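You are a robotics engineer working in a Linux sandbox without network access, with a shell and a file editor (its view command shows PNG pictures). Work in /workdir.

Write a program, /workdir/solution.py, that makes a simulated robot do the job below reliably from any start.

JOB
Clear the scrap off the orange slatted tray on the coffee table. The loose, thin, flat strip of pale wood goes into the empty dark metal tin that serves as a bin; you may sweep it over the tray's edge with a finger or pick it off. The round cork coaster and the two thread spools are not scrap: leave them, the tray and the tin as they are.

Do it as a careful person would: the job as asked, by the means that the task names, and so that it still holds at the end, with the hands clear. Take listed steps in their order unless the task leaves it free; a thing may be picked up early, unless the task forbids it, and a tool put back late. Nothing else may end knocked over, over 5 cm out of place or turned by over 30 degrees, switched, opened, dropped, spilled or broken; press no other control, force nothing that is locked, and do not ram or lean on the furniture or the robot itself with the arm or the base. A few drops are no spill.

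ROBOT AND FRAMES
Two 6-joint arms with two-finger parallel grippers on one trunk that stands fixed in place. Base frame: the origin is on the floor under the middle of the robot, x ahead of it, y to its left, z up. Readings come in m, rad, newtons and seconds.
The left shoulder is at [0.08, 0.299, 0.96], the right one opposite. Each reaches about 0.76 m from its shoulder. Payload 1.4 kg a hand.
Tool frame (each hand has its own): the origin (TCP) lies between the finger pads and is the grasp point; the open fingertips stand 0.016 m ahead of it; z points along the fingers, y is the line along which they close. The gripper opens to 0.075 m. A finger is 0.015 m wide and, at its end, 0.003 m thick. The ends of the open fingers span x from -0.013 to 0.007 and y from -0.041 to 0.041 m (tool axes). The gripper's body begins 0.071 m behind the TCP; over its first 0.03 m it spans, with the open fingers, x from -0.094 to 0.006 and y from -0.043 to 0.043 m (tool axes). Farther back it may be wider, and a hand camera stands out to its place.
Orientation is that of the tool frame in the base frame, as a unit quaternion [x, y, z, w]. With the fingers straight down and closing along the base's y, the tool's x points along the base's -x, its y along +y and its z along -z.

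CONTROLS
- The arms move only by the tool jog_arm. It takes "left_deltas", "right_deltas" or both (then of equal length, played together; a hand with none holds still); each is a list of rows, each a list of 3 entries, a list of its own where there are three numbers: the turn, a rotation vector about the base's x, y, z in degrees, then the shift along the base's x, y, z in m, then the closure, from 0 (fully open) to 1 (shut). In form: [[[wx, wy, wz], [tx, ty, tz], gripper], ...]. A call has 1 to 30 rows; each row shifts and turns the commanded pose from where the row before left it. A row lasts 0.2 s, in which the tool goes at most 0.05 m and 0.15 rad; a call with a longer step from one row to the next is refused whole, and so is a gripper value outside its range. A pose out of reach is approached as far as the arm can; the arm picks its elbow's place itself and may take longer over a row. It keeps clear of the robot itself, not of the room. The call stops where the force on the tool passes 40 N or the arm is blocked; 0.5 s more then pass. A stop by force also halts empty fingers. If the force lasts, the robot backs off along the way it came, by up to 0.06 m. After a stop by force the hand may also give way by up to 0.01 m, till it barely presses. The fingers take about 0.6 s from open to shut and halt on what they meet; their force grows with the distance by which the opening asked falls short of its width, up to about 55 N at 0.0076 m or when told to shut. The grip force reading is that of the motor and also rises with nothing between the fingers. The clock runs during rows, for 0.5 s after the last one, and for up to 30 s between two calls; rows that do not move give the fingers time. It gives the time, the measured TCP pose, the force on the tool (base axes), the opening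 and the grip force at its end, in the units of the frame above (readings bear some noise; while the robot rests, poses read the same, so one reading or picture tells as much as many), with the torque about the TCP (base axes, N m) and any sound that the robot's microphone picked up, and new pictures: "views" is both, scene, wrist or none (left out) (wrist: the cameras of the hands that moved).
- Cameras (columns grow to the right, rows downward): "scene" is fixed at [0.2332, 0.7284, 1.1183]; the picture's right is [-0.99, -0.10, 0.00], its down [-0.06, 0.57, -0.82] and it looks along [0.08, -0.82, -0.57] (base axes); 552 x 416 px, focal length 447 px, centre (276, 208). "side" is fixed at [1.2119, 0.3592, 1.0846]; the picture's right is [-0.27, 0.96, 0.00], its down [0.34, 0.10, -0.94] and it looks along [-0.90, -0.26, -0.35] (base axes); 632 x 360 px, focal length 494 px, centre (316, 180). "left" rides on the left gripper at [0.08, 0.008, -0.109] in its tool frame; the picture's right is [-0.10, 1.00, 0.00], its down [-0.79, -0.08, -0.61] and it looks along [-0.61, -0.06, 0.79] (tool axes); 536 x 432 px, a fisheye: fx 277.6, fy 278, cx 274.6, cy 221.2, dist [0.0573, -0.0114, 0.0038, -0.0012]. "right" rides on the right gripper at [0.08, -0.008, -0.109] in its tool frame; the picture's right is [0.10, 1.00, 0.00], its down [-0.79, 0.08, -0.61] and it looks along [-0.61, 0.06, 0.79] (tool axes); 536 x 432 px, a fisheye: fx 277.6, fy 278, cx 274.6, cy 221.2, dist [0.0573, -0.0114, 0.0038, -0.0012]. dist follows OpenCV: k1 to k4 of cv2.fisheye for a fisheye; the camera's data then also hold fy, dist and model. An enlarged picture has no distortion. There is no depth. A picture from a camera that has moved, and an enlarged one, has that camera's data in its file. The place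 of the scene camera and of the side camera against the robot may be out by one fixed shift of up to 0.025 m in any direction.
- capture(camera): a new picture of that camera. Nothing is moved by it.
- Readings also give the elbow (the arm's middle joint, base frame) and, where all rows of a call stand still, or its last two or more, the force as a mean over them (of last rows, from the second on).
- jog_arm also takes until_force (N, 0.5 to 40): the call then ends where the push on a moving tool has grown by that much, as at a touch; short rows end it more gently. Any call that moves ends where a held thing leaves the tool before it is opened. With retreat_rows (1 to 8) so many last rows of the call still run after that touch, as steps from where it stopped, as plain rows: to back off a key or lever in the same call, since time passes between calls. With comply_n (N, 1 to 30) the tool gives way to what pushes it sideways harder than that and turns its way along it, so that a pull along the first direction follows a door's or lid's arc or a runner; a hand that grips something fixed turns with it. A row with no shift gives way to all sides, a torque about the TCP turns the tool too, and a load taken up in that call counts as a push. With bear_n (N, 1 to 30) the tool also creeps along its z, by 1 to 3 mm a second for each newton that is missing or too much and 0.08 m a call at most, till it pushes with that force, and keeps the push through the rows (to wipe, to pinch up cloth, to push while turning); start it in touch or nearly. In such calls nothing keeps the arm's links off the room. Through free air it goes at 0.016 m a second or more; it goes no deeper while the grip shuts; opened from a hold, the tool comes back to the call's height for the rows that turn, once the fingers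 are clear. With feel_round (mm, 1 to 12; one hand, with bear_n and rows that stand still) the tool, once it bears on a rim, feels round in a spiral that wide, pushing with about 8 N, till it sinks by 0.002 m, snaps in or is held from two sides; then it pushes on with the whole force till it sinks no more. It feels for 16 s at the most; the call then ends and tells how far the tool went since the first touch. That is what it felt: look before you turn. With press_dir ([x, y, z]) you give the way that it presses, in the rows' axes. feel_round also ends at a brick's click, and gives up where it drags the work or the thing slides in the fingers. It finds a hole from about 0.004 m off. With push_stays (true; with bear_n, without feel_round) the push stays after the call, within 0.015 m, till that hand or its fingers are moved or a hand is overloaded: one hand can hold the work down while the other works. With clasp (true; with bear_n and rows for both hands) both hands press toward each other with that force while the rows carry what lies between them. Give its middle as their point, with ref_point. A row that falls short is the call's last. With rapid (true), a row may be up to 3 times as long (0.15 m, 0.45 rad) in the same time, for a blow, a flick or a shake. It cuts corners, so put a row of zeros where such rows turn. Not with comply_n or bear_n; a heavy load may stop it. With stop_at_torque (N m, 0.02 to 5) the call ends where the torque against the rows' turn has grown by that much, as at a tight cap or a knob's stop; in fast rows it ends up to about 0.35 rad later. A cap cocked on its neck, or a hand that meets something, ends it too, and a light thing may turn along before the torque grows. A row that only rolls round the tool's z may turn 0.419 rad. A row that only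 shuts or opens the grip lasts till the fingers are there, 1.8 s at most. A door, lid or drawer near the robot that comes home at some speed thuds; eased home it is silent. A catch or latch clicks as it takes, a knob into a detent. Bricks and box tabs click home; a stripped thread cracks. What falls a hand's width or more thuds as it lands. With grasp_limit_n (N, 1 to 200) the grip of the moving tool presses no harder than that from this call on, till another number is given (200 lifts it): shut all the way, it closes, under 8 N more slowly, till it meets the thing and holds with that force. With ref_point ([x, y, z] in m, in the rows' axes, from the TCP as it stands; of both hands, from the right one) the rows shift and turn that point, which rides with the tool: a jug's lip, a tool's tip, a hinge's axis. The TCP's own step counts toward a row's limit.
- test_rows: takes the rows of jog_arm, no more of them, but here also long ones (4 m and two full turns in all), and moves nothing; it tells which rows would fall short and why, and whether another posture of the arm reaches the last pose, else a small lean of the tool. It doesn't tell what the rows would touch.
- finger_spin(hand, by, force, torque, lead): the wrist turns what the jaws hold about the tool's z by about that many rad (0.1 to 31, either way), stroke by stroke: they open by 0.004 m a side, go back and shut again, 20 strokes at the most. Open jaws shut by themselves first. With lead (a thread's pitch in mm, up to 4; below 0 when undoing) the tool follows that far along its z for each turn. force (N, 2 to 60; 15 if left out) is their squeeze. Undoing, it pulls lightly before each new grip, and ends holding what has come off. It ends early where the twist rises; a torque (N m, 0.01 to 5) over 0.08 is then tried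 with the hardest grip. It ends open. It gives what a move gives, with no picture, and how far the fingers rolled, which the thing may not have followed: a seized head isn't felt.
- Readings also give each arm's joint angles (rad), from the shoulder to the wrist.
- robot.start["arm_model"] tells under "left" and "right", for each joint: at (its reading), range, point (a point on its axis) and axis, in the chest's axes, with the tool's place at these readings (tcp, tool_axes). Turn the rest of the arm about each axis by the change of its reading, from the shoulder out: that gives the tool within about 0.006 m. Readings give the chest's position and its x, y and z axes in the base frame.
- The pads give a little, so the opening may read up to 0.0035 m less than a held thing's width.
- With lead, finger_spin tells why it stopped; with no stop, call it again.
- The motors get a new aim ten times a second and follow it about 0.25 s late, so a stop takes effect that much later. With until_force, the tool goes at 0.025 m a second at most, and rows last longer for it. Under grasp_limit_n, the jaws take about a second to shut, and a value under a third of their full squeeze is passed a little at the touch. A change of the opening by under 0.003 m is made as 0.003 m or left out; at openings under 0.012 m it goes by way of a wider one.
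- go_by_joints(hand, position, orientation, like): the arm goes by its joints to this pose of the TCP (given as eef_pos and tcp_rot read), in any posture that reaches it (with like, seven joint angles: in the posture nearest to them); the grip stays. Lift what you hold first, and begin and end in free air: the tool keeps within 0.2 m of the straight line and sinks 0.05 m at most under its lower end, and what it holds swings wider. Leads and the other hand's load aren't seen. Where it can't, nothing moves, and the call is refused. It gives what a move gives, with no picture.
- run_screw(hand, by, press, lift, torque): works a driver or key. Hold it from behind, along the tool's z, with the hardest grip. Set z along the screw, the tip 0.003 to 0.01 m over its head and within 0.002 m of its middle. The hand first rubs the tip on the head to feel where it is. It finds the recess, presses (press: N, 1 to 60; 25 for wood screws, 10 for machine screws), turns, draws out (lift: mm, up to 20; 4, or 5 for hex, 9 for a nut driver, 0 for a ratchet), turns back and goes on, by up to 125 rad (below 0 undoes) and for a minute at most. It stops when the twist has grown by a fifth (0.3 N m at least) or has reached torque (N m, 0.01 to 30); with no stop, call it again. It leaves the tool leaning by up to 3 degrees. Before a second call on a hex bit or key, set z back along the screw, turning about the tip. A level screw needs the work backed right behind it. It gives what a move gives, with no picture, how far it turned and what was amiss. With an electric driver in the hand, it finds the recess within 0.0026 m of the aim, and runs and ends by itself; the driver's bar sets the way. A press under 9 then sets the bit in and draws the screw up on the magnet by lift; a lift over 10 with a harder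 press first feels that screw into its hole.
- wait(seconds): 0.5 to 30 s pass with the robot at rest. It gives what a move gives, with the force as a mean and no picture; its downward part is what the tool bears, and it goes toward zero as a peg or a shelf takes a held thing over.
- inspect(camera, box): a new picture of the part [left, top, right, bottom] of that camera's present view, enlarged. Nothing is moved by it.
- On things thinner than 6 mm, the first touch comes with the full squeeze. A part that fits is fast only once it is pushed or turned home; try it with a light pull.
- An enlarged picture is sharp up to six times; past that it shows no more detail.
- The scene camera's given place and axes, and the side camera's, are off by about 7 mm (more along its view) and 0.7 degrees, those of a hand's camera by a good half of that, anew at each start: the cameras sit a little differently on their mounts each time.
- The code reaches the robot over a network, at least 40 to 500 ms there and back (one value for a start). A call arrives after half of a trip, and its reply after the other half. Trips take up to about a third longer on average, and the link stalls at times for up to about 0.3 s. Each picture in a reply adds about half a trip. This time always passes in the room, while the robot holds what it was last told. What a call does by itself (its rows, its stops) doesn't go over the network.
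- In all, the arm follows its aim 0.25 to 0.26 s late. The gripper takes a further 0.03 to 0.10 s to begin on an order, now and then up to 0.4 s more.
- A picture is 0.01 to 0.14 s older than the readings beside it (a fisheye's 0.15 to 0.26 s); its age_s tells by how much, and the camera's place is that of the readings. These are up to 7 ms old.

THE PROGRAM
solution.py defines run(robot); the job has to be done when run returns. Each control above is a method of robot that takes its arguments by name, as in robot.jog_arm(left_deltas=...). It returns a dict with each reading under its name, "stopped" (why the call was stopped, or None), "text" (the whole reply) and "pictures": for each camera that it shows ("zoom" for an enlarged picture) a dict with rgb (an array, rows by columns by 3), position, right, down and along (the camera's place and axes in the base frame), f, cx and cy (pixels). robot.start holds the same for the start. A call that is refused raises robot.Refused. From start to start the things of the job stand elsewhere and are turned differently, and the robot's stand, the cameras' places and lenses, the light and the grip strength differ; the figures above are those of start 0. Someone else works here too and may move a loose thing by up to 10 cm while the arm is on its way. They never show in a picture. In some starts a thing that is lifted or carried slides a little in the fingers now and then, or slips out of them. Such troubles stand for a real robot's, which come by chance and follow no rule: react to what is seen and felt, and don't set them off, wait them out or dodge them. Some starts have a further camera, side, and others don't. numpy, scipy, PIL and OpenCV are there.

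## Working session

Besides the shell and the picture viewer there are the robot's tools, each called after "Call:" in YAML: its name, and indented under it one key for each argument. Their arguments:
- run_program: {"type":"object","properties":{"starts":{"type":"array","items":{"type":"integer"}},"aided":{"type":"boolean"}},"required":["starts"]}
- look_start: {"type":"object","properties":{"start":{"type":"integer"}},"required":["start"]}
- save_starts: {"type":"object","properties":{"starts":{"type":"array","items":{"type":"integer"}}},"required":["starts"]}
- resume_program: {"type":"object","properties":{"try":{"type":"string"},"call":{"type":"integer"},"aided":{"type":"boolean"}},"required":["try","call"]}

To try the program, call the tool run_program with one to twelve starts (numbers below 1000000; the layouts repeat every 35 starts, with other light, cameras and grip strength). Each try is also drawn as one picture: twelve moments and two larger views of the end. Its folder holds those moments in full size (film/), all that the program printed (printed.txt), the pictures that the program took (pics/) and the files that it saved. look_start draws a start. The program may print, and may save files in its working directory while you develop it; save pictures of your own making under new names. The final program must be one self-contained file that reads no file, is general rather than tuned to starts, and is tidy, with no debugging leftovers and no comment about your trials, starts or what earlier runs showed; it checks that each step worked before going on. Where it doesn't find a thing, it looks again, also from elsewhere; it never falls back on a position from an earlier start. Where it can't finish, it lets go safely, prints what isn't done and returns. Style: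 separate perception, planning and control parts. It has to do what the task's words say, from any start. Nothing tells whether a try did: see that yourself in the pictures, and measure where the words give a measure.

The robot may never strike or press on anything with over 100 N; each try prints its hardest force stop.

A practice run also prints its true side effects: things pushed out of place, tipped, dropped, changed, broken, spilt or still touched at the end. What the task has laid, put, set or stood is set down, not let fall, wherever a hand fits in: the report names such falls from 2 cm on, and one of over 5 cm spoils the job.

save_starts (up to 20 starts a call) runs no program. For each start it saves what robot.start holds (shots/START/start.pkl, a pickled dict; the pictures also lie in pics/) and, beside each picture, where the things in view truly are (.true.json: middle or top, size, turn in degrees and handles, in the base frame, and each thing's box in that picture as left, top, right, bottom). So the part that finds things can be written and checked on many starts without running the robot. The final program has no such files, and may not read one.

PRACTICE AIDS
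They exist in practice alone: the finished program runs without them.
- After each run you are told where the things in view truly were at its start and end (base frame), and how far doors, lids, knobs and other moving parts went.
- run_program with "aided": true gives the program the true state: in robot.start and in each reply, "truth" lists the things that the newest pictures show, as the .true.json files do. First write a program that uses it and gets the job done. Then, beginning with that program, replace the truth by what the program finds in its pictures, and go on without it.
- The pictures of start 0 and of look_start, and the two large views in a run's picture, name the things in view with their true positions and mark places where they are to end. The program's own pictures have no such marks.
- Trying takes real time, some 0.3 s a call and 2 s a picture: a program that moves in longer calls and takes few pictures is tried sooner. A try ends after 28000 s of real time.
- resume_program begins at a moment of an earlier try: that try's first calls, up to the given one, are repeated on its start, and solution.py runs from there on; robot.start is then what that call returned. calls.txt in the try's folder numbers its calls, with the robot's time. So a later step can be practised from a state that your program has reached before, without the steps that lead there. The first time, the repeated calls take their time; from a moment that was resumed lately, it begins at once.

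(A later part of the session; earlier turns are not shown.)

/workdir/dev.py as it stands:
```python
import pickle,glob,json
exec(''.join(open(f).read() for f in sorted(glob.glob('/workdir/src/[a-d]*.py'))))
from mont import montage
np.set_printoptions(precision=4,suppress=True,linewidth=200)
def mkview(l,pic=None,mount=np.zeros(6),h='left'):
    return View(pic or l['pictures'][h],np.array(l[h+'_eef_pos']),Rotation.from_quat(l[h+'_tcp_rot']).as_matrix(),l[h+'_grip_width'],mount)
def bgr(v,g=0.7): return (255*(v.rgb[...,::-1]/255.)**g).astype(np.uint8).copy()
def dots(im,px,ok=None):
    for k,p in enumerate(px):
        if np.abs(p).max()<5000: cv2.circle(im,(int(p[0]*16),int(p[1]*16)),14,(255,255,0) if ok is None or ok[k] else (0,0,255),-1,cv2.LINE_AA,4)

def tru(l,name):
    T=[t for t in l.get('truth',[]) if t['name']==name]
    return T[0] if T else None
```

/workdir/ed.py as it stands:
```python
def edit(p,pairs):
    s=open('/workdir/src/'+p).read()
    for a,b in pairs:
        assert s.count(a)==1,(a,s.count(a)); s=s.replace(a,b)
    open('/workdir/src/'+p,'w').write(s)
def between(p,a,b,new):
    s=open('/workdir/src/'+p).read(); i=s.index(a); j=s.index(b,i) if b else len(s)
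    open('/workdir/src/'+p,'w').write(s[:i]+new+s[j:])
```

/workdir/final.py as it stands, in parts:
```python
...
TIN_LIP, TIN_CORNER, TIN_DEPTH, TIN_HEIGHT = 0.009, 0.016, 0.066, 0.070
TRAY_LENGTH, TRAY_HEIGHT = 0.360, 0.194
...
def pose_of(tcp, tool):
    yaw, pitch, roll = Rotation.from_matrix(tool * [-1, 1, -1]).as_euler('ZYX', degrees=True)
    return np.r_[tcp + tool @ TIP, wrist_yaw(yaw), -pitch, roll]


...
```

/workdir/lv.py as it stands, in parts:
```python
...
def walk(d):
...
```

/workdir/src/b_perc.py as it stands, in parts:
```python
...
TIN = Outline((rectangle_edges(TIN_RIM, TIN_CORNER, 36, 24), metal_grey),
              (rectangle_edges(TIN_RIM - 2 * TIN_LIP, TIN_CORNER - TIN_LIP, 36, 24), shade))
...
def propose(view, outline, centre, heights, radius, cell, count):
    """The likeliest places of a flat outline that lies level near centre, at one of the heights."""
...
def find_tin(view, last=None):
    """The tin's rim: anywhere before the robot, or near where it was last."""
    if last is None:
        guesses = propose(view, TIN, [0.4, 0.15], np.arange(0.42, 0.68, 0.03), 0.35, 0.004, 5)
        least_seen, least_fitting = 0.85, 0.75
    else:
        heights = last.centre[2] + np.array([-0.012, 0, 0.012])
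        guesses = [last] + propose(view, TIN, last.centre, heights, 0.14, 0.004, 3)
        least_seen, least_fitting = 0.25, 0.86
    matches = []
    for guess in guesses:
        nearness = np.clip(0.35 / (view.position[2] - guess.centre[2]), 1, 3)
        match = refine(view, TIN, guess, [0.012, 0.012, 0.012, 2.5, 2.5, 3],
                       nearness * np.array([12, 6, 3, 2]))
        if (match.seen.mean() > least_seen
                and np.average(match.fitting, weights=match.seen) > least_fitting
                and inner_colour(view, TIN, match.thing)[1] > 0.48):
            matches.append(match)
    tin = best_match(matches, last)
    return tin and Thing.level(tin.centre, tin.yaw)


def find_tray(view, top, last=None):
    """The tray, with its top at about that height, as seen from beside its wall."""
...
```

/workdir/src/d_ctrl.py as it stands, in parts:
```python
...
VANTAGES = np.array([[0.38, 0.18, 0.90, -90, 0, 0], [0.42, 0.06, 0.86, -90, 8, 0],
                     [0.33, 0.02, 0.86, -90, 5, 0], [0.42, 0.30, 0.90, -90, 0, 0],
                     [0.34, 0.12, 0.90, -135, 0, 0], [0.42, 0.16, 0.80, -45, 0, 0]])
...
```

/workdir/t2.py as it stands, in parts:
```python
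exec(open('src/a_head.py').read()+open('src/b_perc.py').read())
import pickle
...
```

```bash
cd /workdir && cat src/c_plan.py src/d_ctrl.py; cat mk.sh
```

```text
# ---------------------------------------------------------------------------------------- planning

GRIP_OPENING = 0.038
HOVER = 0.085
RIM_GAP = 0.035
BEAM_MARGIN = 0.018


def hand_axes(poses):
    angles = poses[..., 3:].reshape(-1, 3) * [1, -1, 1]
    upright = Rotation.from_euler('ZYX', angles, degrees=True).as_matrix()
    return upright.reshape(poses.shape[:-1] + (3, 3)) * [-1, 1, -1]


def pose_of(tcp, tool):
    yaw, pitch, roll = Rotation.from_matrix(tool * [-1, 1, -1]).as_euler('ZYX', degrees=True)
    return np.r_[tcp + tool @ TIP, wrist_yaw(yaw), -pitch, roll]


def wrist_yaw(yaw):
    """The yaw, counted so that its jump lies outside the wrist's range."""
    return wrap(yaw + 35) - 35


def raised(poses, height):
    return poses + np.multiply.outer(height, [0, 0, 1, 0, 0, 0])


def spheres(points, radius):
    points = np.reshape(points, (-1, 3))
    return np.c_[points, np.full(len(points), radius)]


def finger_spheres(opening):
    """The outer corners of both fingers, in the tool frame."""
    sections = np.array([finger_corners(opening, side)[:, [1, 3]] for side in (-1, 1)])
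    return spheres(np.linspace(sections[:, :-1], sections[:, 1:], 3, endpoint=False), 0)


def body_spheres(opening):
    """The palm, the gripper's motor and the camera, in the tool frame."""
    palm = palm_corners(opening)[::2] * [1, 1, 0] + [0, 0, -0.062]
    return np.vstack([spheres(np.linspace(palm[:2], palm[2:], 7), 0),
                      spheres([[-0.044, 0, z] for z in (-0.11, -0.14, -0.166)], 0.032),
                      spheres([[x, 0.008, -0.122] for x in (0.01, 0.03, 0.05, 0.07)], 0.01),
                      spheres([0.085, 0.008, -0.118], 0.019)])


def strip_spheres(held):
    """The edges of a strip that is given as a Thing in the tool frame."""
    return spheres(held.world(STRIP.points[::4]), 0)


class Kinematics:
    """The left arm: a turret, three links in an upright plane and a two-axis wrist."""

    def __init__(self, start):
        model, chest = start['arm_model']['left'], np.array(start['chest position'])
        point, axis = np.array(model['point']) + chest, np.array(model['axis'])
        radial = np.cross(axis[1], UP)
        wrist = point[5] + axis[5] * dot(point[6] - point[5], axis[5])
        links = np.diff([point[1], point[3], point[4], wrist], axis=0)
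        slopes = np.arctan2(links @ radial, links[:, 2])
        self.limits = np.array(model['range'])[[0, 1, 3, 4, 5, 6]]
        self.foot, self.turret_sign = point[0] * [1, 1, 0], axis[0, 2]
        self.shoulder = np.array([dot(point[1] - point[0], radial), point[1, 2]])
        self.lengths = np.linalg.norm(links, axis=1)
        self.zeros = wrap(np.diff(slopes, prepend=0) - np.array(model['at'])[[1, 3, 4]], 2 * np.pi)
        self.wrist = np.array(model['tool_axes']) @ (wrist - chest - model['tcp'])

    def solve(self, tcp, tool):
        """How much reach is to spare (m; below 0: out of reach), and spheres on the forearm."""
        upper, fore, last = self.lengths
        x, z = tool[..., 0], tool[..., 2]
        wrist = tcp + tool @ self.wrist
        radial = unit((wrist - self.foot) * [1, 1, 0])
        across = np.cross(UP, radial)
        link = unit(z - across * dot(z, across)[..., None])
        outward = np.cross(across, link) * -1
        joint = wrist - last * link
        out, up = dot(joint - self.foot, radial) - self.shoulder[0], joint[..., 2] - self.shoulder[1]
        span = np.hypot(out, up)
        bend = np.arccos(np.clip((span ** 2 - upper ** 2 - fore ** 2) / (2 * upper * fore), -1, 1))
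        slope = np.arctan2(out, up) - np.arctan2(fore * np.sin(bend), upper + fore * np.cos(bend))
        dip = np.arctan2(dot(link, radial), link[..., 2]) - slope - bend
        angles = np.stack([self.turret_sign * np.arctan2(radial[..., 1], radial[..., 0]),
                           slope - self.zeros[0], bend - self.zeros[1],
                           wrap(dip - self.zeros[2], 2 * np.pi),
                           np.pi / 2 + np.arcsin(dot(z, across)),
                           np.arctan2(dot(np.cross(outward, x), z), -dot(outward, x))], -1)
        margin = np.minimum(angles - self.limits[:, 0], self.limits[:, 1] - angles).min(-1)
        elbow = (self.foot + radial * (self.shoulder[0] + upper * np.sin(slope))[..., None]
                 + UP * (self.shoulder[1] + upper * np.cos(slope))[..., None])
        centres = [wrist + 0.06 * outward, wrist]
        centres += [joint + share * (elbow - joint) for share in (0, 0.2, 0.4, 0.6)]
        return np.minimum(upper + fore - span, 0.2 * margin), np.stack(centres, -2)


def box_distance(points, low, high):
    beyond = np.maximum(low - points, points - high)
    return np.linalg.norm(np.maximum(beyond, 0), axis=-1) + np.minimum(beyond.max(-1), 0)


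def trunk_distance(points):
    column = np.hypot(points[..., 0], points[..., 1]) - COLUMN_RADIUS
    return np.minimum(column, box_distance(points, *SHOULDER_BEAM) - BEAM_MARGIN)


def tin_distance(tin, points):
    """Distance from the tin's walls."""
    place = tin.local(points)
    flat, above = np.abs(place[..., :2]), place[..., 2]
    depth = np.clip(-above / TIN_DEPTH, 0, 1)[..., None]
    inside = (TIN_RIM / 2 - TIN_LIP) * (1 - depth) + TIN_FLOOR / 2 * depth
    aside = np.maximum((inside - flat).min(-1), (flat - TIN_RIM / 2).max(-1))
    return (np.hypot(np.maximum(aside, 0), np.maximum(above, 0))
            + np.minimum(np.maximum(aside, above), 0))


def tray_distance(tray, points):
    place = np.abs(tray.local(points)[..., :2])
    section = np.stack([place[..., 1], points[..., 2] - tray.centre[2]], -1)
    normals = unit(np.diff(TRAY_ARCH, axis=0)) @ [[0, 1], [-1, 0]]
    arch = (section @ normals.T - dot(TRAY_ARCH[1:], normals)).max(-1)
    return np.maximum(arch, place[..., 0] - TRAY_LENGTH / 2)


def spool_distance(tray, points):
    """Distance from the space over the tray's flat top in which spools may stand."""
    half = np.array([TRAY_LENGTH / 2, TRAY_ARCH[1, 0], SPOOL_TOP])
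    return box_distance(tray.local(points), -half, half)


def shortfall(value, wanted, scale):
    return (np.maximum(wanted - value, 0) / scale) ** 2


def minimise(cost, middle, spread, count=400, rounds=6):
    """Random search that narrows round its best samples; cost takes rows of parameters."""
    random = np.random.default_rng(0)
    best = middle = np.array(middle, float)
    for _ in range(rounds):
        samples = np.vstack([best, middle + spread * random.normal(size=(count, len(middle)))])
        costs = cost(samples)
        elite = samples[np.argsort(costs)[:count // 16]]
        best, middle, spread = elite[0], elite.mean(0), 1.3 * elite.std(0)
    return best, costs.min()


@dataclass
class Stance:
    """A hand pose that is fixed to a thing: the fingertips' place in its frame, and the angles."""
    place: np.ndarray
    angles: np.ndarray

    def pose(self, thing):
        yaw = wrist_yaw(thing.yaw + self.angles[..., :1])
        return np.concatenate([thing.world(self.place), yaw, self.angles[..., 1:]], -1)


class Planner:
    def __init__(self, start, scene):
        self.arm, self.scene = Kinematics(start), scene

    def assess(self, poses, opening, held=None, landing=False):
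        """For each pose: the reach to spare, and the clearance from all that is known.

        When landing, the fingers and what they hold may meet the tray's top and the table.
        """
        tool = hand_axes(poses)
        tcp = poses[..., :3] - tool @ TIP
        spare, forearm = self.arm.solve(tcp, tool)
        body = body_spheres(opening)
        hand = np.vstack([body, finger_spheres(opening)] + ([strip_spheres(held)] if held else []))
        points = tcp[..., None, :] + hand[:, :3] @ np.swapaxes(tool, -1, -2)
        points = np.concatenate([forearm, points], -2)
        radii = np.r_[np.full(forearm.shape[-2], 0.035), hand[:, 3]]
        may_touch = landing & (np.arange(len(radii)) >= forearm.shape[-2] + len(body))
        distance = trunk_distance(points)
        tin, tray = self.scene.tin, self.scene.tray
        if tin:
            table = np.where(may_touch, 1, points[..., 2] - self.scene.table_height)
            distance = np.minimum.reduce([distance, table, tin_distance(tin, points)])
        if tray:
            on_top = may_touch & (points[..., 2] > tray.centre[2] - 0.04)
            spools = np.where(may_touch, 1, spool_distance(tray, points))
            distance = np.minimum.reduce([distance, spools,
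                                          np.where(on_top, 1, tray_distance(tray, points))])
        return spare, (distance - radii).min(-1)

    def _best_stance(self, thing, stance_of, preference, middle, spread, rises, held=None):
        """The cheapest stance, facing either way, from which the hand can rise freely."""
        def judged(stance):
            poses = raised(stance.pose(thing), rises[:, None])
            spare, clearance = self.assess(poses, GRIP_OPENING, held, landing=True)
            return spare.min(0), clearance.min(0)

        options = []
        for sign in (1, -1):
            def cost(p):
                stance = stance_of(p, sign)
                spare, clearance = judged(stance)
                return (shortfall(spare, 0.035, 0.007) + shortfall(clearance, 0.02, 0.004)
                        + preference(p, stance))

            best, lowest = minimise(cost, middle, np.array(spread))
            spare, clearance = judged(stance_of(best[None], sign))
            if spare[0] > 0.004 and clearance[0] > 0.002:
                options.append((lowest, stance_of(best, sign)))
        return min(options, key=lambda option: option[0])[1] if options else None

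    def grip(self, strip, alongs, free):
        """A stance across the strip's width; free tells how bare the ground is beside alongs."""
        def stance_of(p, sign):
            along, pitch = np.clip(p[..., 0], alongs[0], alongs[-1]), np.clip(p[..., 1], 0, 45)
            zero = np.zeros_like(along)
            return Stance(np.stack([-sign * along, zero, zero], -1),
                          np.stack([zero + 90 * (1 - sign), pitch, zero], -1))

        def preference(p, stance):
            blocked = 1 - np.interp(stance.place[:, 0], alongs, free)
            return ((p[:, 0] - 0.03) / 0.02) ** 2 + (p[:, 1] / 12) ** 2 + 60 * blocked

        return self._best_stance(strip, stance_of, preference, [0.02, 15], [0.025, 15],
                                 np.array([0, 0.03, 0.06, HOVER]))

    def placing(self, held):
        """A stance with the fingertips on the tin's floor and the held strip inside."""
        def stance_of(p, sign):
            floor = np.full(p.shape[:-1], -TIN_DEPTH)
            return Stance(np.stack([sign * p[..., 0], sign * p[..., 1], floor], -1),
                          p[..., 2:] + [90 * (1 - sign), 0, 0])

        def preference(p, stance):
            poses = stance.pose(self.scene.tin)
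            slant = (hand_axes(poses) @ held.axes[:, 0])[:, 2]
            usual = (p - [-0.045, 0, 0, 0, 0]) / [0.02, 0.015, 15, 40, 15]
            return dot(usual, usual) + (slant / 0.2) ** 2 + ((poses[:, 3] + 45) / 100) ** 2

        return self._best_stance(self.scene.tin, stance_of, preference, [-0.04, 0, 0, 10, 0],
                                 [0.02, 0.01, 12, 12, 10], np.linspace(0, TIN_DEPTH + RIM_GAP, 6), held)

    def over_rim(self, pose, held):
        """The pose, raised till the fingers and the strip are safely above the tin's rim."""
        droop = ((strip_spheres(held)[:, :3] - TIP) @ hand_axes(pose).T)[:, 2].min()
        return raised(pose, TIN_DEPTH + RIM_GAP - min(droop, 0))

    def route(self, start, goal, opening, held=None):
        """Two poses to pass on the way to goal, and goal; or None if there is no safe way."""
        direct = np.linspace(start, goal, 4)[1:3].ravel()
        spare_at_ends, room_at_ends = self.assess(np.array([start, goal]), opening, held)

        def judged(p):
            ends = np.broadcast_to([[start], [goal]], (2, len(p), 6))
            corners = np.array([ends[0], p[:, :6], p[:, 6:], ends[1]])
            poses = np.linspace(corners[:-1], corners[1:], 7, endpoint=False)
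            legs = np.linalg.norm(np.diff(corners, axis=0) * [1, 1, 1, 2e-3, 2e-3, 2e-3], axis=-1)
            return *self.assess(poses, opening, held), legs

        def cost(p):
            spare, clearance, legs = judged(p)
            risk = shortfall(spare, 0.025, 0.005) + shortfall(clearance, 0.045, 0.01)
            return (legs * (1 + risk.mean(0)) + legs ** 2).sum(0) + 0.05 * risk.max((0, 1))

        best, _ = minimise(cost, direct, np.tile([0.05, 0.05, 0.04, 15, 6, 3], 2), 128, 8)
        spare, clearance, _ = judged(best[None])
        if (spare.min() < min(0.002, spare_at_ends.min() - 0.002)
                or clearance.min() < min(0.008, room_at_ends.min() - 0.002)):
            return None
        return [best[:6], best[6:], goal]


# ----------------------------------------------------------------------------------------- control

PARKING_PLACE = np.array([0.30, -0.42, 0.94])
VANTAGES = np.array([[0.38, 0.18, 0.90, -90, 0, 0], [0.42, 0.06, 0.86, -90, 8, 0],
                     [0.33, 0.02, 0.86, -90, 5, 0], [0.42, 0.30, 0.90, -90, 0, 0],
                     [0.34, 0.12, 0.90, -135, 0, 0], [0.42, 0.16, 0.80, -45, 0, 0]])
GRIP_FORCE = 20
BLOCKED_FORCE = 15
ATTEMPTS = 8


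class Hand:
    """The left hand: moves it, and keeps its latest readings."""

    def __init__(self, robot):
        self.robot, self.reply = robot, robot.start
        self.closure, self.holding = 0.0, False
        self.mount, self.mount_quality = np.zeros(6), 0.0

    @property
    def tcp(self):
        return np.array(self.reply['left_eef_pos'])

    @property
    def tool(self):
        return Rotation.from_quat(self.reply['left_tcp_rot']).as_matrix()

    @property
    def pose(self):
        return pose_of(self.tcp, self.tool)

    @property
    def opening(self):
        return self.reply['left_grip_width']

    @property
    def lift(self):
        """The upward force on the hand, friction included."""
        return self.reply['left_wrist_force'][2]

    def grips_strip(self):
        return abs(self.opening - STRIP_SIZE[1]) < 0.005

    def follow(self, poses, stride=0.025):
        """Moves through the poses in straight lines, and comes to rest."""
        path = [self.pose]
        for pose in poses:
            change = pose - path[-1]
            steps = max(np.linalg.norm(change[:3]) / stride, np.abs(change[3:]).sum() / 5, 1)
            path += list(np.linspace(path[-1], pose, int(np.ceil(steps)) + 1)[1:])
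        tools = Rotation.from_matrix(hand_axes(np.array(path)))
        turns = (tools[1:] * tools[:-1].inv()).as_rotvec(degrees=True)
        shifts = np.diff(np.array(path)[:, :3] - tools.apply(TIP), axis=0)
        rows = list(zip(turns, shifts)) + [(np.zeros(3), np.zeros(3))] * 2
        for first in range(0, len(rows), 30):
            self._jog(rows[first:first + 30])

    def settle(self, pose, tolerance=0.006, stride=0.015):
        """Goes to a pose nearby, and makes up for what the soft joints leave undone."""
        for _ in range(3):
            error = pose - self.pose
            if np.linalg.norm(error[:3]) < tolerance and np.abs(error[3:]).max() < 2.5:
                break
            self.follow([pose], stride)
        if np.linalg.norm(pose[:3] - self.pose[:3]) > 0.025:
            raise Setback('the hand did not get to where it was sent')

    def sink_to(self, pose):
        """Goes down to a pose in slow stretches, and makes sure that nothing is in the way."""
        stalls = 0
        while self.pose[2] > pose[2] + 0.005:
            level = self.pose[2]
            self.follow([raised(pose, max(level - pose[2] - 0.025, 0))], 0.008)
            stalls = stalls + 1 if level - self.pose[2] < 0.002 else 0
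            if stalls > 2 or self.lift > BLOCKED_FORCE:
                raise Setback('the hand met something on its way down')

    def touch_down(self, height, slack):
        """Sinks in short steps to a light touch, which is expected within slack of that height.

        The joints stick at first, so the hand has to stand still for longer before it has moved.
        At the touch it takes its push back, and so rests there without scraping.
        """
        step, levels, firm = 0.003, [self.pose[2]], abs(self.lift) + 7
        while levels[-1] > height - slack:
            self._jog([(np.zeros(3), -step * UP)])
            levels.append(self.pose[2])
            patience = 1 if self.lift > firm else 3 if levels[0] - levels[-1] > step else 8
            if len(levels) > patience and levels[-1 - patience] - levels[-1] < step / 2:
                if levels[-1] > height + slack:
                    raise Setback('the fingers met something on their way down')
                self._jog([(np.zeros(3), (min(patience, 4) * step + 0.002) * UP)])
                return

    def lift_off(self):
        """Rises till the fingertips just clear what they rest on."""
        level = self.pose[2]
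        for _ in range(8):
            self._jog([(np.zeros(3), 0.003 * UP)])
            if self.pose[2] > level + 0.0015:
                return

    def set_opening(self, opening):
        self.closure, self.holding = 1 - opening / FULL_OPENING, False
        self._jog([(np.zeros(3), np.zeros(3))] * 3)

    def close(self):
        self.closure = 1.0
        self._jog([(np.zeros(3), np.zeros(3))] * 4, grasp_limit_n=GRIP_FORCE)
        self.holding = self.grips_strip()

    def look(self, calibrate=False):
        picture = self.robot.capture(camera='left')['pictures']['left']
        view = View(picture, self.tcp, self.tool, self.opening, self.mount)
        if calibrate:
            mount, quality = fit_mount(view.remounted(np.zeros(6)))
            if quality > max(0.3, self.mount_quality):
                self.mount, self.mount_quality = mount, quality
                return view.remounted(mount)
        return view

    def _jog(self, rows, **options):
        deltas = [[spin.tolist(), shift.tolist(), self.closure] for spin, shift in rows]
        self.reply = self.robot.jog_arm(left_deltas=deltas, views='none', **options)
        if self.holding and not self.grips_strip():
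            self.holding = False
            raise Setback('the strip slipped out of the fingers')
        if self.reply['stopped']:
            raise Setback(self.reply['stopped'])


class Job:
    def __init__(self, robot):
        self.robot, self.hand, self.scene = robot, Hand(robot), Scene()
        self.planner = Planner(robot.start, self.scene)
        self.held = self.taken_at = None
        self.setbacks = 0

    def carry_out(self):
        self.park_right_hand()
        for _ in range(ATTEMPTS):
            try:
                self.back_off()
                if not self.hand.holding:
                    strip = self.survey()
                    if self.scene.in_tin(strip):
                        return
                    self.pick_up(strip)
                self.lay_in_tin()
            except Setback as setback:
                print('Trying again:', setback)
                self.setbacks += 1
        raise GiveUp('too many attempts have failed')

    def park_right_hand(self):
        way = PARKING_PLACE - self.robot.start['right_eef_pos']
        steps = int(np.linalg.norm(way) / 0.03) + 1
        rows = [[[0, 0, 0], (way / steps).tolist(), 0]] * steps
        self.hand.reply = self.robot.jog_arm(right_deltas=rows, views='none')
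        if np.linalg.norm(PARKING_PLACE - self.hand.reply['right_eef_pos']) > 0.08:
            raise GiveUp('the right hand could not be moved out of the way')

    def travel(self, goal):
        held = self.held if self.hand.holding else None
        route = self.planner.route(self.hand.pose, goal, self.hand.opening, held)
        if route is None:
            raise Setback('no safe way was found')
        self.hand.follow(route, 0.02 if held else 0.03)
        self.hand.settle(goal, 0.01)

    def overviews(self):
        """Views from one vantage after the other, with the scene brought up to date."""
        for vantage in np.roll(VANTAGES, -self.setbacks, axis=0):
            self.travel(vantage)
            view = self.hand.look()
            tin = find_tin(view) or (self.scene.tin and find_tin(view, self.scene.tin))
            if not tin:
                continue
            self.scene.tin = tin
            top = self.scene.table_height + TRAY_HEIGHT
            self.scene.tray = find_tray(view, top) or self.scene.tray
            if self.scene.tray:
                yield view
        raise GiveUp('the tin, the tray or the strip is nowhere to be seen')

    def survey(self):
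        """Finds the tin, the tray and the strip; returns the strip."""
        for view in self.overviews():
            strip = find_strip(view, self.scene)
            if strip:
                return strip

    def choose_grip(self, strip, view=None):
        alongs = np.linspace(-0.032, 0.032, 17)
        free = np.ones(len(alongs))
        if view and self.scene.on_tray(strip):
            free = tray_beside(view, strip, alongs)
        stance = self.planner.grip(strip, alongs, free)
        if stance is None:
            raise Setback('the strip lies where the hand cannot take it')
        return stance

    def see_strip(self, last):
        view = self.hand.look(calibrate=self.scene.on_tray(last))
        strip = follow_strip(view, last)
        if strip is None:
            raise Setback('the strip is no longer where it was seen')
        return strip, view

    def pick_up(self, strip):
        hand = self.hand
        hand.set_opening(GRIP_OPENING)
        self.travel(raised(self.choose_grip(strip).pose(strip), HOVER))
        strip, view = self.see_strip(strip)
        stance = self.choose_grip(strip, view)
        if np.linalg.norm(stance.pose(strip)[:2] - hand.pose[:2]) > 0.03:
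            self.travel(raised(stance.pose(strip), HOVER))
        hand.settle(raised(stance.pose(strip), HOVER))
        strip = self.line_up(strip, stance)
        hand.touch_down(stance.pose(strip)[2] - 0.006, 0.013)
        self.taken_at = hand.pose
        self.held = Thing(hand.tool.T @ (strip.centre - hand.tcp) * [1, 0, 1], hand.tool.T @ strip.axes)
        hand.close()
        if not hand.holding:
            raise Setback('the fingers missed the strip')
        hand.follow([raised(hand.pose, 0.03)], 0.006)
        hand.settle(raised(stance.pose(strip), HOVER), 0.01)

    def line_up(self, strip, stance):
        """Brings the open fingers astride the strip and just above it; returns the strip.

        The hand only ever sinks here, since the joints stick whenever they reverse.
        """
        hand = self.hand
        for height in (0.05, 0.03, 0.018, 0.018, 0.018, 0.018):
            goal = raised(stance.pose(strip), height)
            goal[2] = min(goal[2], hand.pose[2] - 0.002)
            hand.follow([goal], 0.012)
            last, (strip, _) = strip, self.see_strip(strip)
            if displacement(strip, last, STRIP_SIZE[0]) > 0.025:
                raise Setback('the strip has been moved')
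            along, across, above = strip.local(hand.pose[:3]) - stance.place
            if above < 0.004 or above < 0.024 and abs(along) < 0.005 and abs(across) < 0.0025:
                break
        if abs(along) > 0.01 or abs(across) > 0.006:
            raise Setback('the fingers did not come to rest over the strip')
        return strip

    def see_tin(self):
        """Looks at the tin from close by; returns how far it is from where it was thought to be."""
        last = self.scene.tin
        tin = find_tin(self.hand.look(), last)
        if tin is None:
            self.back_off()
            next(self.overviews())
            raise Setback('the tin was not where it had been seen')
        self.scene.tin = tin
        return displacement(tin, last, TIN_FLOOR[0])

    def lay_in_tin(self):
        hand, scene = self.hand, self.scene
        stance = self.hover_over_tin()
        for height in (TIN_DEPTH + 0.012, TIN_DEPTH - 0.012):
            hand.sink_to(raised(stance.pose(scene.tin), height))
            if self.see_tin() > 0.018:
                raise Setback('the tin has been moved')
        hand.sink_to(raised(stance.pose(scene.tin), 0.018))
        hand.touch_down(stance.pose(scene.tin)[2], 0.018)
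        hand.lift_off()
        hand.set_opening(GRIP_OPENING)

    def hover_over_tin(self):
        """Brings the strip over the tin's opening; returns the stance for laying it down."""
        for _ in range(5):
            stance = self.planner.placing(self.held)
            if stance is None:
                raise GiveUp('the tin stands where the hand cannot reach into it')
            self.travel(self.planner.over_rim(stance.pose(self.scene.tin), self.held))
            if self.see_tin() < 0.015:
                self.hand.settle(self.planner.over_rim(stance.pose(self.scene.tin), self.held))
                return stance
        raise Setback('the tin could not be made out from above')

    def back_off(self):
        """Rises straight up till the fingers are clear of the things below them."""
        hand, tin, tray = self.hand, self.scene.tin, self.scene.tray
        if tin is None or tray is None:
            return
        if not hand.holding:
            hand.set_opening(GRIP_OPENING)
        _, aside, above = tray.local(hand.pose[:3])
        over_tray = above > -0.04 and abs(aside) < TRAY_ARCH[4, 0]
        safe = tray.centre[2] + HOVER if over_tray else tin.centre[2] + RIM_GAP + 0.015
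        if hand.pose[2] < safe - 0.02:
            hand.follow([raised(hand.pose, safe - hand.pose[2] + 0.01)], 0.012)
        if not hand.holding:
            hand.set_opening(FULL_OPENING)

    def let_go(self):
        """Lays a strip that is still held back where it was taken, and gets the hand clear."""
        hand = self.hand
        with suppress(Setback, self.robot.Refused):
            if hand.holding:
                self.back_off()
                self.travel(raised(self.taken_at, HOVER))
                hand.sink_to(raised(self.taken_at, 0.018))
                hand.touch_down(self.taken_at[2], 0.018)
        with suppress(Setback, self.robot.Refused):
            hand.set_opening(GRIP_OPENING)
            self.back_off()


def run(robot):
    job = Job(robot)
    try:
        job.carry_out()
    except (GiveUp, robot.Refused) as reason:
        job.let_go()
        print('Not done: the strip is not known to lie in the tin;', reason)
    else:
        print('Done: the strip lies in the tin.')
#!/bin/bash
cd /workdir; cat src/[a-d]*.py > final.py
if [ "$1" = dev ]; then cat final.py devwrap.py $2 > solution.py; else cp final.py solution.py; fi
python -c "import ast;ast.parse(open('solution.py').read())"; wc -l final.py
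```

```bash
cd /workdir && cat t16.py devwrap.py lv.py; ls runs | tail -30
```

```text
from lv import *
import os,sys,time
for d in sorted(os.listdir('runs')):
    if d[:3] not in sys.argv[1].split(','): continue
    sc=Scene()
    for i,n,x,v in walk(d):
        if n=='find_tin' and x: sc.tin=Thing(**x)
        if n=='find_tray' and x: sc.tray=Thing(**x)
        if n=='find_strip':
            T=[t for t in v.truth if t['name']=='plant label']; r=find_strip(v,sc)
            print(d,i,r and ((r.centre-T[0]['centre'])*1e3).round(), r and view_b(v,r) if 0 else '', r and v.at(orange(v.rgb),r.world(STRIP.points*[1,2.5,1])).mean().round(2))


import pickle as _pk, time as _tm, traceback as _tb
_LOG=[]; _run=run
def _spy(owner,name,keep=lambda a,r:r):
    f=getattr(owner,name) if not isinstance(owner,dict) else owner[name]
    def g(*a,**k):
        t=_tm.process_time(); r=f(*a,**k); _LOG.append((name,_plain(keep(a,r)),_tm.process_time()-t)); return r
    if isinstance(owner,dict): owner[name]=g
    else: setattr(owner,name,g)
def _plain(r):
    if isinstance(r,(Thing,Stance)): return dict(vars(r))
    if isinstance(r,(list,tuple)): return [_plain(x) for x in r]
    return r
for _n in('find_tin','find_tray','find_strip','follow_strip','fit_mount'): _spy(globals(),_n)
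for _n in('grip','placing','route'): _spy(Planner,_n)
class _R:
    def __init__(s,r): s._r=r; s.start=r.start; s.Refused=r.Refused
    def __getattr__(s,n):
        def g(**k):
            r=getattr(s._r,n)(**k); _LOG.append((n,(k,r),0)); return r
        return g
def run(robot):
    _LOG.append(('start',robot.start,0))
    try: _run(_R(robot))
    finally: _pk.dump(_LOG,open('log.pkl','wb'))
from dev import *
import sys
np.set_printoptions(precision=3)
def load(d): return pickle.load(open(f'/workdir/runs/{d}/log.pkl','rb'))
def walk(d):
    "yields (index,name,data,view)"
    last=None; mount=np.zeros(6); q=0; v=None
    for i,(n,x,t) in enumerate(load(d)):
        if n=='start': last=x
        if n=='jog_arm': last=x[1]
        if n=='capture': v=mkview(last,x[1]['pictures']['left'],mount); v.truth=x[1].get('truth',[])
        if n=='fit_mount' and x[1]>max(.3,q):
            mount,q=x; tr=v.truth; v=v.remounted(mount); v.truth=tr
        yield i,n,x,v
def fm(p): return '[%.3f %.3f %.3f | %.0f %.0f %.0f]'%tuple(p)
if __name__=='__main__':
    d=sys.argv[1]; a,b=(int(sys.argv[2]),int(sys.argv[3])) if len(sys.argv)>2 else (0,999)
    ims=[]
    for i,n,x,v in walk(d):
        if not a<=i<b: continue
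        if n=='jog_arm':
            k,r=x; rows=k.get('left_deltas',[[[0]*3,[0]*3,0]])
            print(i,'jog',len(rows),(np.sum([w[1] for w in rows],0)*1e3).round(1),'->',fm(pose_of(np.array(r['left_eef_pos']),Rotation.from_quat(r['left_tcp_rot']).as_matrix())),'w',r['left_grip_width'],'F',r.get('left_mean force',r['left_wrist_force']),r['stopped'] or '')
        elif n=='capture': ims.append(bgr(v)); cv2.putText(ims[-1],str(i),(230,420),0,1,(255,255,255),2)
        elif n in('find_tin','find_tray','find_strip','follow_strip'):
            if x is None: print(i,'   ',n,None); continue
            th=Thing(**x); print(i,'   ',n,th.centre,round(th.yaw,1))
            O={'find_tin':TIN,'find_tray':TRAY}.get(n,STRIP); P=th.world(O.points)
            if ims: dots(ims[-1],v.project(P)[v.sees(P)])
        elif n=='fit_mount': print(i,'    mount',(x[0]*[1e3,1e3,1e3,1,1,1]).round(1),round(x[1],2))
        elif n in('grip','placing'): print(i,'   ',n,x)
        elif n=='route': print(i,'    route',x and ' '.join(fm(p) for p in x))
    if ims: cv2.imwrite('v/a.png',montage(ims[:20],5 if len(ims)>12 else 4,0.72 if len(ims)>12 else .9))
009_start21
009_start22
009_start23
009_start24
009_start7
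009_start9
010_start10
010_start15
010_start26
010_start27
010_start28
010_start29
010_start30
010_start31
010_start32
010_start33
010_start34
010_start35
011_start36
011_start37
011_start39
011_start40
011_start41
011_start42
011_start43
011_start44
011_start46
011_start47
011_start48
011_start52
```

```bash
cd /workdir && cat > /tmp/e1.py <<'EOF'
from ed import *
edit('b_perc.py',[
("""    \"\"\"The tin's rim: anywhere before the robot, or near where it was last.\"\"\"
    if last is None:
        guesses = propose(view, TIN, [0.4, 0.15], np.arange(0.42, 0.68, 0.03), 0.35, 0.004, 5)
        least_seen, least_fitting = 0.85, 0.75
""","""    \"\"\"The tin's rim: anywhere ahead of the robot's own base, or near where it was last.\"\"\"
    if last is None:
        guesses = propose(view, TIN, [0.5, 0.15], np.arange(0.42, 0.68, 0.03), 0.33, 0.004, 5)
        least_seen, least_fitting = 0.85, 0.75
"""),
])
edit('d_ctrl.py',[
("""VANTAGES = np.array([[0.38, 0.18, 0.90, -90, 0, 0], [0.42, 0.06, 0.86, -90, 8, 0],
                     [0.33, 0.02, 0.86, -90, 5, 0], [0.42, 0.30, 0.90, -90, 0, 0],
                     [0.34, 0.12, 0.90, -135, 0, 0], [0.42, 0.16, 0.80, -45, 0, 0]])
""","""VANTAGES = np.array([[0.38, 0.18, 0.90, -90, 0, 0], [0.42, 0.30, 0.90, -90, 0, 0],
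                     [0.42, 0.06, 0.86, -90, 8, 0], [0.34, 0.12, 0.90, -135, 0, 0],
                     [0.42, 0.16, 0.80, -45, 0, 0], [0.33, 0.02, 0.86, -90, 5, 0]])
"""),
("""            tin = find_tin(view) or (self.scene.tin and find_tin(view, self.scene.tin))
""","""            tin = (self.scene.tin and find_tin(view, self.scene.tin)) or find_tin(view)
"""),
])
EOF
python /tmp/e1.py 2>&1 || (cp /tmp/e1.py e1_tmp.py && python e1_tmp.py; rm e1_tmp.py); ./mk.sh dev; cat dev.py; cat > t20.py <<'EOF'
from lv import *
import os,sys,time
for d in sorted(os.listdir('runs')):
    if d[:3] not in sys.argv[1].split(','): continue
    lasttin=None; seq=list(walk(d))
    for k,(i,n,x,v) in enumerate(seq):
        if n=='capture':
            p=pose_of(v.tcp,v.tool); dd=np.linalg.norm(VANTAGES[:,:3]-p[:3],axis=1)
            if dd.min()<0.02 and v.opening>0.07:
                T={t['name']:t for t in v.truth}
                a=find_tin(v); b=lasttin and find_tin(v,lasttin)
                tin=b or a
                tr=tin and find_tray(v,tin.centre[2]-TIN_HEIGHT+TRAY_HEIGHT)
                f=lambda t: None if not t else (t.centre.round(3),round(t.yaw))
                print(d,i,'V',dd.argmin(),'free',f(a),'follow',f(b),'tray',f(tr),[ (k,np.round(t['centre'],3)) for k,t in T.items() if 'tin' in k or 'tray' in k])
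                if tin: lasttin=tin
EOF
python t20.py 011
```

```text
1088 final.py
import pickle,glob,json
exec(''.join(open(f).read() for f in sorted(glob.glob('/workdir/src/[a-d]*.py'))))
from mont import montage
np.set_printoptions(precision=4,suppress=True,linewidth=200)
def mkview(l,pic=None,mount=np.zeros(6),h='left'):
    return View(pic or l['pictures'][h],np.array(l[h+'_eef_pos']),Rotation.from_quat(l[h+'_tcp_rot']).as_matrix(),l[h+'_grip_width'],mount)
def bgr(v,g=0.7): return (255*(v.rgb[...,::-1]/255.)**g).astype(np.uint8).copy()
def dots(im,px,ok=None):
    for k,p in enumerate(px):
        if np.abs(p).max()<5000: cv2.circle(im,(int(p[0]*16),int(p[1]*16)),14,(255,255,0) if ok is None or ok[k] else (0,0,255),-1,cv2.LINE_AA,4)

def tru(l,name):
    T=[t for t in l.get('truth',[]) if t['name']==name]
    return T[0] if T else None
011_start36 4 V 0 free (array([0.372, 0.155, 0.554]), 95) follow None tray (array([ 0.364, -0.133,  0.682]), -2) [('loaf tin', array([0.366, 0.144, 0.515])), ('slatted sofa arm tray', array([ 0.35 , -0.14 ,  0.577]))]
011_start36 51 V 2 free None follow (array([0.369, 0.14 , 0.554]), 96) tray (array([ 0.364, -0.147,  0.67 ]), 2) [('loaf tin', array([0.366, 0.144, 0.515])), ('slatted sofa arm tray', array([ 0.35 , -0.14 ,  0.577]))]
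011_start37 4 V 0 free (array([0.497, 0.074, 0.556]), 29) follow None tray (array([ 0.469, -0.195,  0.682]), 3) [('loaf tin', array([0.494, 0.076, 0.515])), ('slatted sofa arm tray', array([ 0.45 , -0.19 ,  0.577]))]
011_start37 50 V 2 free None follow (array([0.491, 0.069, 0.552]), 29) tray (array([ 0.46, -0.2 ,  0.68]), 3) [('loaf tin', array([0.494, 0.076, 0.515])), ('slatted sofa arm tray', array([ 0.45 , -0.19 ,  0.577]))]
011_start37 130 V 2 free (array([0.488, 0.066, 0.552]), 29) follow (array([0.488, 0.066, 0.552]), 29) tray (array([ 0.458, -0.203,  0.68 ]), 3) [('loaf tin', array([0.494, 0.076, 0.515])), ('slatted sofa arm tray', array([ 0.45 , -0.19 ,  0.577]))]
011_start39 4 V 0 free (array([0.362, 0.145, 0.558]), 129) follow None tray (array([ 0.42 , -0.15 ,  0.683]), 0) [('loaf tin', array([0.349, 0.155, 0.515])), ('slatted sofa arm tray', array([ 0.4  , -0.14 ,  0.577]))]
011_start39 48 V 2 free None follow (array([0.354, 0.133, 0.551]), 129) tray (array([ 0.414, -0.161,  0.683]), 1) [('loaf tin', array([0.349, 0.155, 0.515])), ('slatted sofa arm tray', array([ 0.4  , -0.14 ,  0.577]))]
011_start39 123 V 2 free None follow (array([0.352, 0.131, 0.55 ]), 129) tray (array([ 0.41 , -0.164,  0.681]), 1) [('loaf tin', array([0.349, 0.155, 0.515])), ('slatted sofa arm tray', array([ 0.4  , -0.14 ,  0.577]))]
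011_start39 130 V 5 free None follow (array([0.347, 0.129, 0.551]), 129) tray (array([ 0.405, -0.165,  0.681]), 2) [('loaf tin', array([0.349, 0.155, 0.515])), ('slatted sofa arm tray', array([ 0.4  , -0.14 ,  0.577]))]
011_start39 137 V 1 free (array([0.363, 0.147, 0.541]), 129) follow (array([0.366, 0.15 , 0.551]), 129) tray None [('loaf tin', array([0.349, 0.155, 0.515])), ('slatted sofa arm tray', array([ 0.4  , -0.14 ,  0.577]))]
011_start40 4 V 0 free (array([0.305, 0.142, 0.546]), 68) follow None tray (array([ 0.42 , -0.146,  0.669]), 0) [('loaf tin', array([0.29 , 0.147, 0.515])), ('slatted sofa arm tray', array([ 0.4  , -0.14 ,  0.577]))]
011_start40 48 V 2 free None follow (array([0.3  , 0.133, 0.548]), 69) tray (array([ 0.414, -0.153,  0.674]), 1) [('loaf tin', array([0.29 , 0.147, 0.515])), ('slatted sofa arm tray', array([ 0.4  , -0.14 ,  0.577]))]
011_start40 123 V 2 free None follow (array([0.299, 0.132, 0.547]), 69) tray (array([ 0.413, -0.154,  0.674]), 1) [('loaf tin', array([0.29 , 0.147, 0.515])), ('slatted sofa arm tray', array([ 0.4  , -0.14 ,  0.577]))]
011_start40 130 V 5 free None follow (array([0.296, 0.13 , 0.549]), 69) tray (array([ 0.41 , -0.156,  0.676]), 1) [('loaf tin', array([0.29 , 0.147, 0.515])), ('slatted sofa arm tray', array([ 0.4  , -0.14 ,  0.577]))]
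011_start40 137 V 1 free (array([0.305, 0.153, 0.545]), 69) follow (array([0.305, 0.153, 0.545]), 69) tray None [('loaf tin', array([0.29 , 0.147, 0.515])), ('slatted sofa arm tray', array([ 0.4  , -0.14 ,  0.577]))]
011_start41 4 V 0 free (array([0.296, 0.122, 0.563]), 151) follow None tray (array([ 0.361, -0.165,  0.69 ]), 2) [('loaf tin', array([0.293, 0.147, 0.515])), ('slatted sofa arm tray', array([ 0.35 , -0.14 ,  0.577]))]
011_start41 53 V 2 free None follow (array([0.29 , 0.113, 0.545]), 152) tray (array([ 0.358, -0.171,  0.683]), 2) [('loaf tin', array([0.293, 0.147, 0.515])), ('slatted sofa arm tray', array([ 0.35 , -0.14 ,  0.577]))]
011_start41 127 V 2 free None follow (array([0.289, 0.112, 0.546]), 152) tray (array([ 0.355, -0.173,  0.684]), 2) [('loaf tin', array([0.293, 0.147, 0.515])), ('slatted sofa arm tray', array([ 0.35 , -0.14 ,  0.577]))]
011_start42 4 V 0 free (array([0.31 , 0.09 , 0.554]), 3) follow None tray (array([ 0.373, -0.155,  0.677]), 4) [('loaf tin', array([0.306, 0.105, 0.515])), ('slatted sofa arm tray', array([ 0.35 , -0.14 ,  0.577]))]
011_start42 49 V 2 free (array([0.302, 0.079, 0.548]), 3) follow (array([0.303, 0.079, 0.548]), 3) tray (array([ 0.364, -0.163,  0.677]), 4) [('loaf tin', array([0.306, 0.105, 0.515])), ('slatted sofa arm tray', array([ 0.35 , -0.14 ,  0.577]))]
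011_start43 4 V 0 free (array([0.471, 0.119, 0.562]), 6) follow None tray (array([ 0.354, -0.147,  0.682]), -3) [('loaf tin', array([0.458, 0.132, 0.515])), ('slatted sofa arm tray', array([ 0.35 , -0.14 ,  0.577]))]
011_start44 4 V 0 free (array([0.274, 0.168, 0.554]), 149) follow None tray (array([ 0.354, -0.133,  0.675]), 1) [('loaf tin', array([0.273, 0.164, 0.515])), ('slatted sofa arm tray', array([ 0.35 , -0.14 ,  0.577]))]
011_start44 47 V 2 free None follow (array([0.273, 0.155, 0.547]), 150) tray (array([ 0.356, -0.147,  0.671]), 1) [('loaf tin', array([0.273, 0.164, 0.515])), ('slatted sofa arm tray', array([ 0.35 , -0.14 ,  0.577]))]
011_start44 119 V 2 free None follow (array([0.274, 0.155, 0.546]), 149) tray (array([ 0.354, -0.147,  0.669]), 1) [('loaf tin', array([0.273, 0.164, 0.515])), ('slatted sofa arm tray', array([ 0.35 , -0.14 ,  0.577]))]
011_start44 126 V 5 free None follow (array([0.273, 0.154, 0.543]), 150) tray (array([ 0.354, -0.148,  0.67 ]), 1) [('loaf tin', array([0.273, 0.164, 0.515])), ('slatted sofa arm tray', array([ 0.35 , -0.14 ,  0.577]))]
011_start44 133 V 1 free (array([0.278, 0.168, 0.544]), 150) follow (array([0.278, 0.168, 0.544]), 150) tray (array([ 0.355, -0.129,  0.668]), 0) [('loaf tin', array([0.273, 0.164, 0.515])), ('slatted sofa arm tray', array([ 0.35 , -0.14 ,  0.577]))]
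011_start46 4 V 0 free (array([0.452, 0.178, 0.559]), 68) follow None tray (array([ 0.394, -0.111,  0.69 ]), -1) [('loaf tin', array([0.458, 0.198, 0.515])), ('slatted sofa arm tray', array([ 0.4  , -0.09 ,  0.577]))]
011_start46 51 V 2 free None follow (array([0.452, 0.172, 0.548]), 68) tray (array([ 0.393, -0.115,  0.683]), -1) [('loaf tin', array([0.458, 0.198, 0.515])), ('slatted sofa arm tray', array([ 0.4  , -0.09 ,  0.577]))]
011_start46 58 V 5 free None follow (array([0.444, 0.172, 0.543]), 68) tray (array([ 0.386, -0.116,  0.675]), 0) [('loaf tin', array([0.458, 0.198, 0.515])), ('slatted sofa arm tray', array([ 0.4  , -0.09 ,  0.577]))]
011_start46 65 V 1 free (array([0.462, 0.179, 0.552]), 69) follow (array([0.462, 0.179, 0.553]), 69) tray None [('loaf tin', array([0.458, 0.198, 0.515]))]
011_start47 4 V 0 free (array([0.351, 0.138, 0.553]), 178) follow None tray (array([ 0.425, -0.149,  0.687]), -2) [('loaf tin', array([0.327, 0.146, 0.515])), ('slatted sofa arm tray', array([ 0.4  , -0.14 ,  0.577]))]
011_start47 52 V 2 free None follow (array([0.35 , 0.123, 0.542]), 178) tray (array([ 0.42 , -0.163,  0.677]), -1) [('loaf tin', array([0.327, 0.146, 0.515])), ('slatted sofa arm tray', array([ 0.4  , -0.14 ,  0.577]))]
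011_start47 63 V 5 free None follow (array([0.345, 0.114, 0.55 ]), 178) tray (array([ 0.414, -0.172,  0.688]), 0) [('loaf tin', array([0.327, 0.146, 0.515])), ('slatted sofa arm tray', array([ 0.4  , -0.14 ,  0.577]))]
011_start47 74 V 1 free (array([0.352, 0.15 , 0.542]), 178) follow (array([0.352, 0.15 , 0.542]), 178) tray None [('loaf tin', array([0.327, 0.146, 0.515])), ('slatted sofa arm tray', array([ 0.4  , -0.14 ,  0.577]))]
011_start47 91 V 3 free (array([0.346, 0.121, 0.554]), -2) follow (array([0.346, 0.121, 0.554]), 178) tray (array([ 0.414, -0.167,  0.687]), -1) [('loaf tin', array([0.327, 0.146, 0.515])), ('slatted sofa arm tray', array([ 0.4  , -0.14 ,  0.577]))]
011_start47 101 V 4 free (array([0.347, 0.137, 0.543]), -2) follow (array([0.347, 0.137, 0.543]), 178) tray (array([ 0.419, -0.15 ,  0.67 ]), -1) [('loaf tin', array([0.327, 0.146, 0.515])), ('slatted sofa arm tray', array([ 0.4  , -0.14 ,  0.577]))]
011_start47 111 V 0 free (array([0.346, 0.131, 0.54 ]), 178) follow (array([0.345, 0.131, 0.541]), 178) tray (array([ 0.421, -0.156,  0.675]), -2) [('loaf tin', array([0.327, 0.146, 0.515])), ('slatted sofa arm tray', array([ 0.4  , -0.14 ,  0.577]))]
011_start47 121 V 2 free None follow (array([0.348, 0.119, 0.541]), 178) tray (array([ 0.417, -0.167,  0.678]), -1) [('loaf tin', array([0.327, 0.146, 0.515])), ('slatted sofa arm tray', array([ 0.4  , -0.14 ,  0.577]))]
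011_start48 4 V 0 free (array([0.421, 0.18 , 0.549]), 135) follow None tray (array([ 0.455, -0.106,  0.673]), 1) [('loaf tin', array([0.424, 0.196, 0.515])), ('slatted sofa arm tray', array([ 0.45 , -0.09 ,  0.577]))]
011_start48 54 V 2 free None follow (array([0.409, 0.186, 0.557]), 135) tray (array([ 0.45 , -0.107,  0.674]), 2) [('loaf tin', array([0.424, 0.196, 0.515])), ('slatted sofa arm tray', array([ 0.45 , -0.09 ,  0.577]))]
011_start48 61 V 5 free None follow None tray None [('loaf tin', array([0.424, 0.196, 0.515])), ('slatted sofa arm tray', array([ 0.45 , -0.09 ,  0.577]))]
011_start48 71 V 5 free None follow (array([0.407, 0.183, 0.556]), 136) tray (array([ 0.448, -0.105,  0.669]), 2) [('loaf tin', array([0.424, 0.196, 0.515])), ('slatted sofa arm tray', array([ 0.45 , -0.09 ,  0.577]))]
011_start48 76 V 1 free (array([0.43 , 0.187, 0.552]), 135) follow (array([0.43 , 0.187, 0.551]), 135) tray (array([ 0.467, -0.1  ,  0.676]), 1) [('loaf tin', array([0.424, 0.196, 0.515]))]
011_start52 4 V 0 free (array([0.497, 0.193, 0.552]), 2) follow None tray (array([ 0.461, -0.135,  0.672]), -1) [('loaf tin', array([0.488, 0.193, 0.515]))]
011_start52 52 V 2 free None follow None tray None [('loaf tin', array([0.488, 0.193, 0.515])), ('slatted sofa arm tray', array([ 0.45 , -0.14 ,  0.577]))]
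011_start52 57 V 5 free None follow None tray None [('loaf tin', array([0.488, 0.193, 0.515])), ('slatted sofa arm tray', array([ 0.45 , -0.14 ,  0.577]))]
011_start52 62 V 1 free (array([0.501, 0.205, 0.552]), 2) follow (array([0.501, 0.204, 0.55 ]), 2) tray (array([ 0.465, -0.122,  0.672]), -1) [('loaf tin', array([0.488, 0.193, 0.515]))]
011_start52 98 V 5 free None follow None tray None [('loaf tin', array([0.488, 0.193, 0.515])), ('slatted sofa arm tray', array([ 0.45 , -0.14 ,  0.577]))]
011_start52 103 V 1 free (array([0.502, 0.206, 0.551]), 2) follow (array([0.501, 0.205, 0.549]), 3) tray (array([ 0.467, -0.12 ,  0.67 ]), -1) [('loaf tin', array([0.488, 0.193, 0.515]))]
011_start52 109 V 3 free None follow (array([0.5  , 0.186, 0.553]), 2) tray (array([ 0.463, -0.144,  0.682]), 0) [('loaf tin', array([0.488, 0.193, 0.515])), ('slatted sofa arm tray', array([ 0.45 , -0.14 ,  0.577]))]
011_start52 188 V 5 free None follow None tray None [('loaf tin', array([0.488, 0.193, 0.515])), ('slatted sofa arm tray', array([ 0.45 , -0.14 ,  0.577]))]
011_start52 193 V 1 free (array([0.501, 0.205, 0.551]), 2) follow (array([0.501, 0.205, 0.549]), 2) tray (array([ 0.465, -0.121,  0.667]), -1) [('loaf tin', array([0.488, 0.193, 0.515]))]
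```

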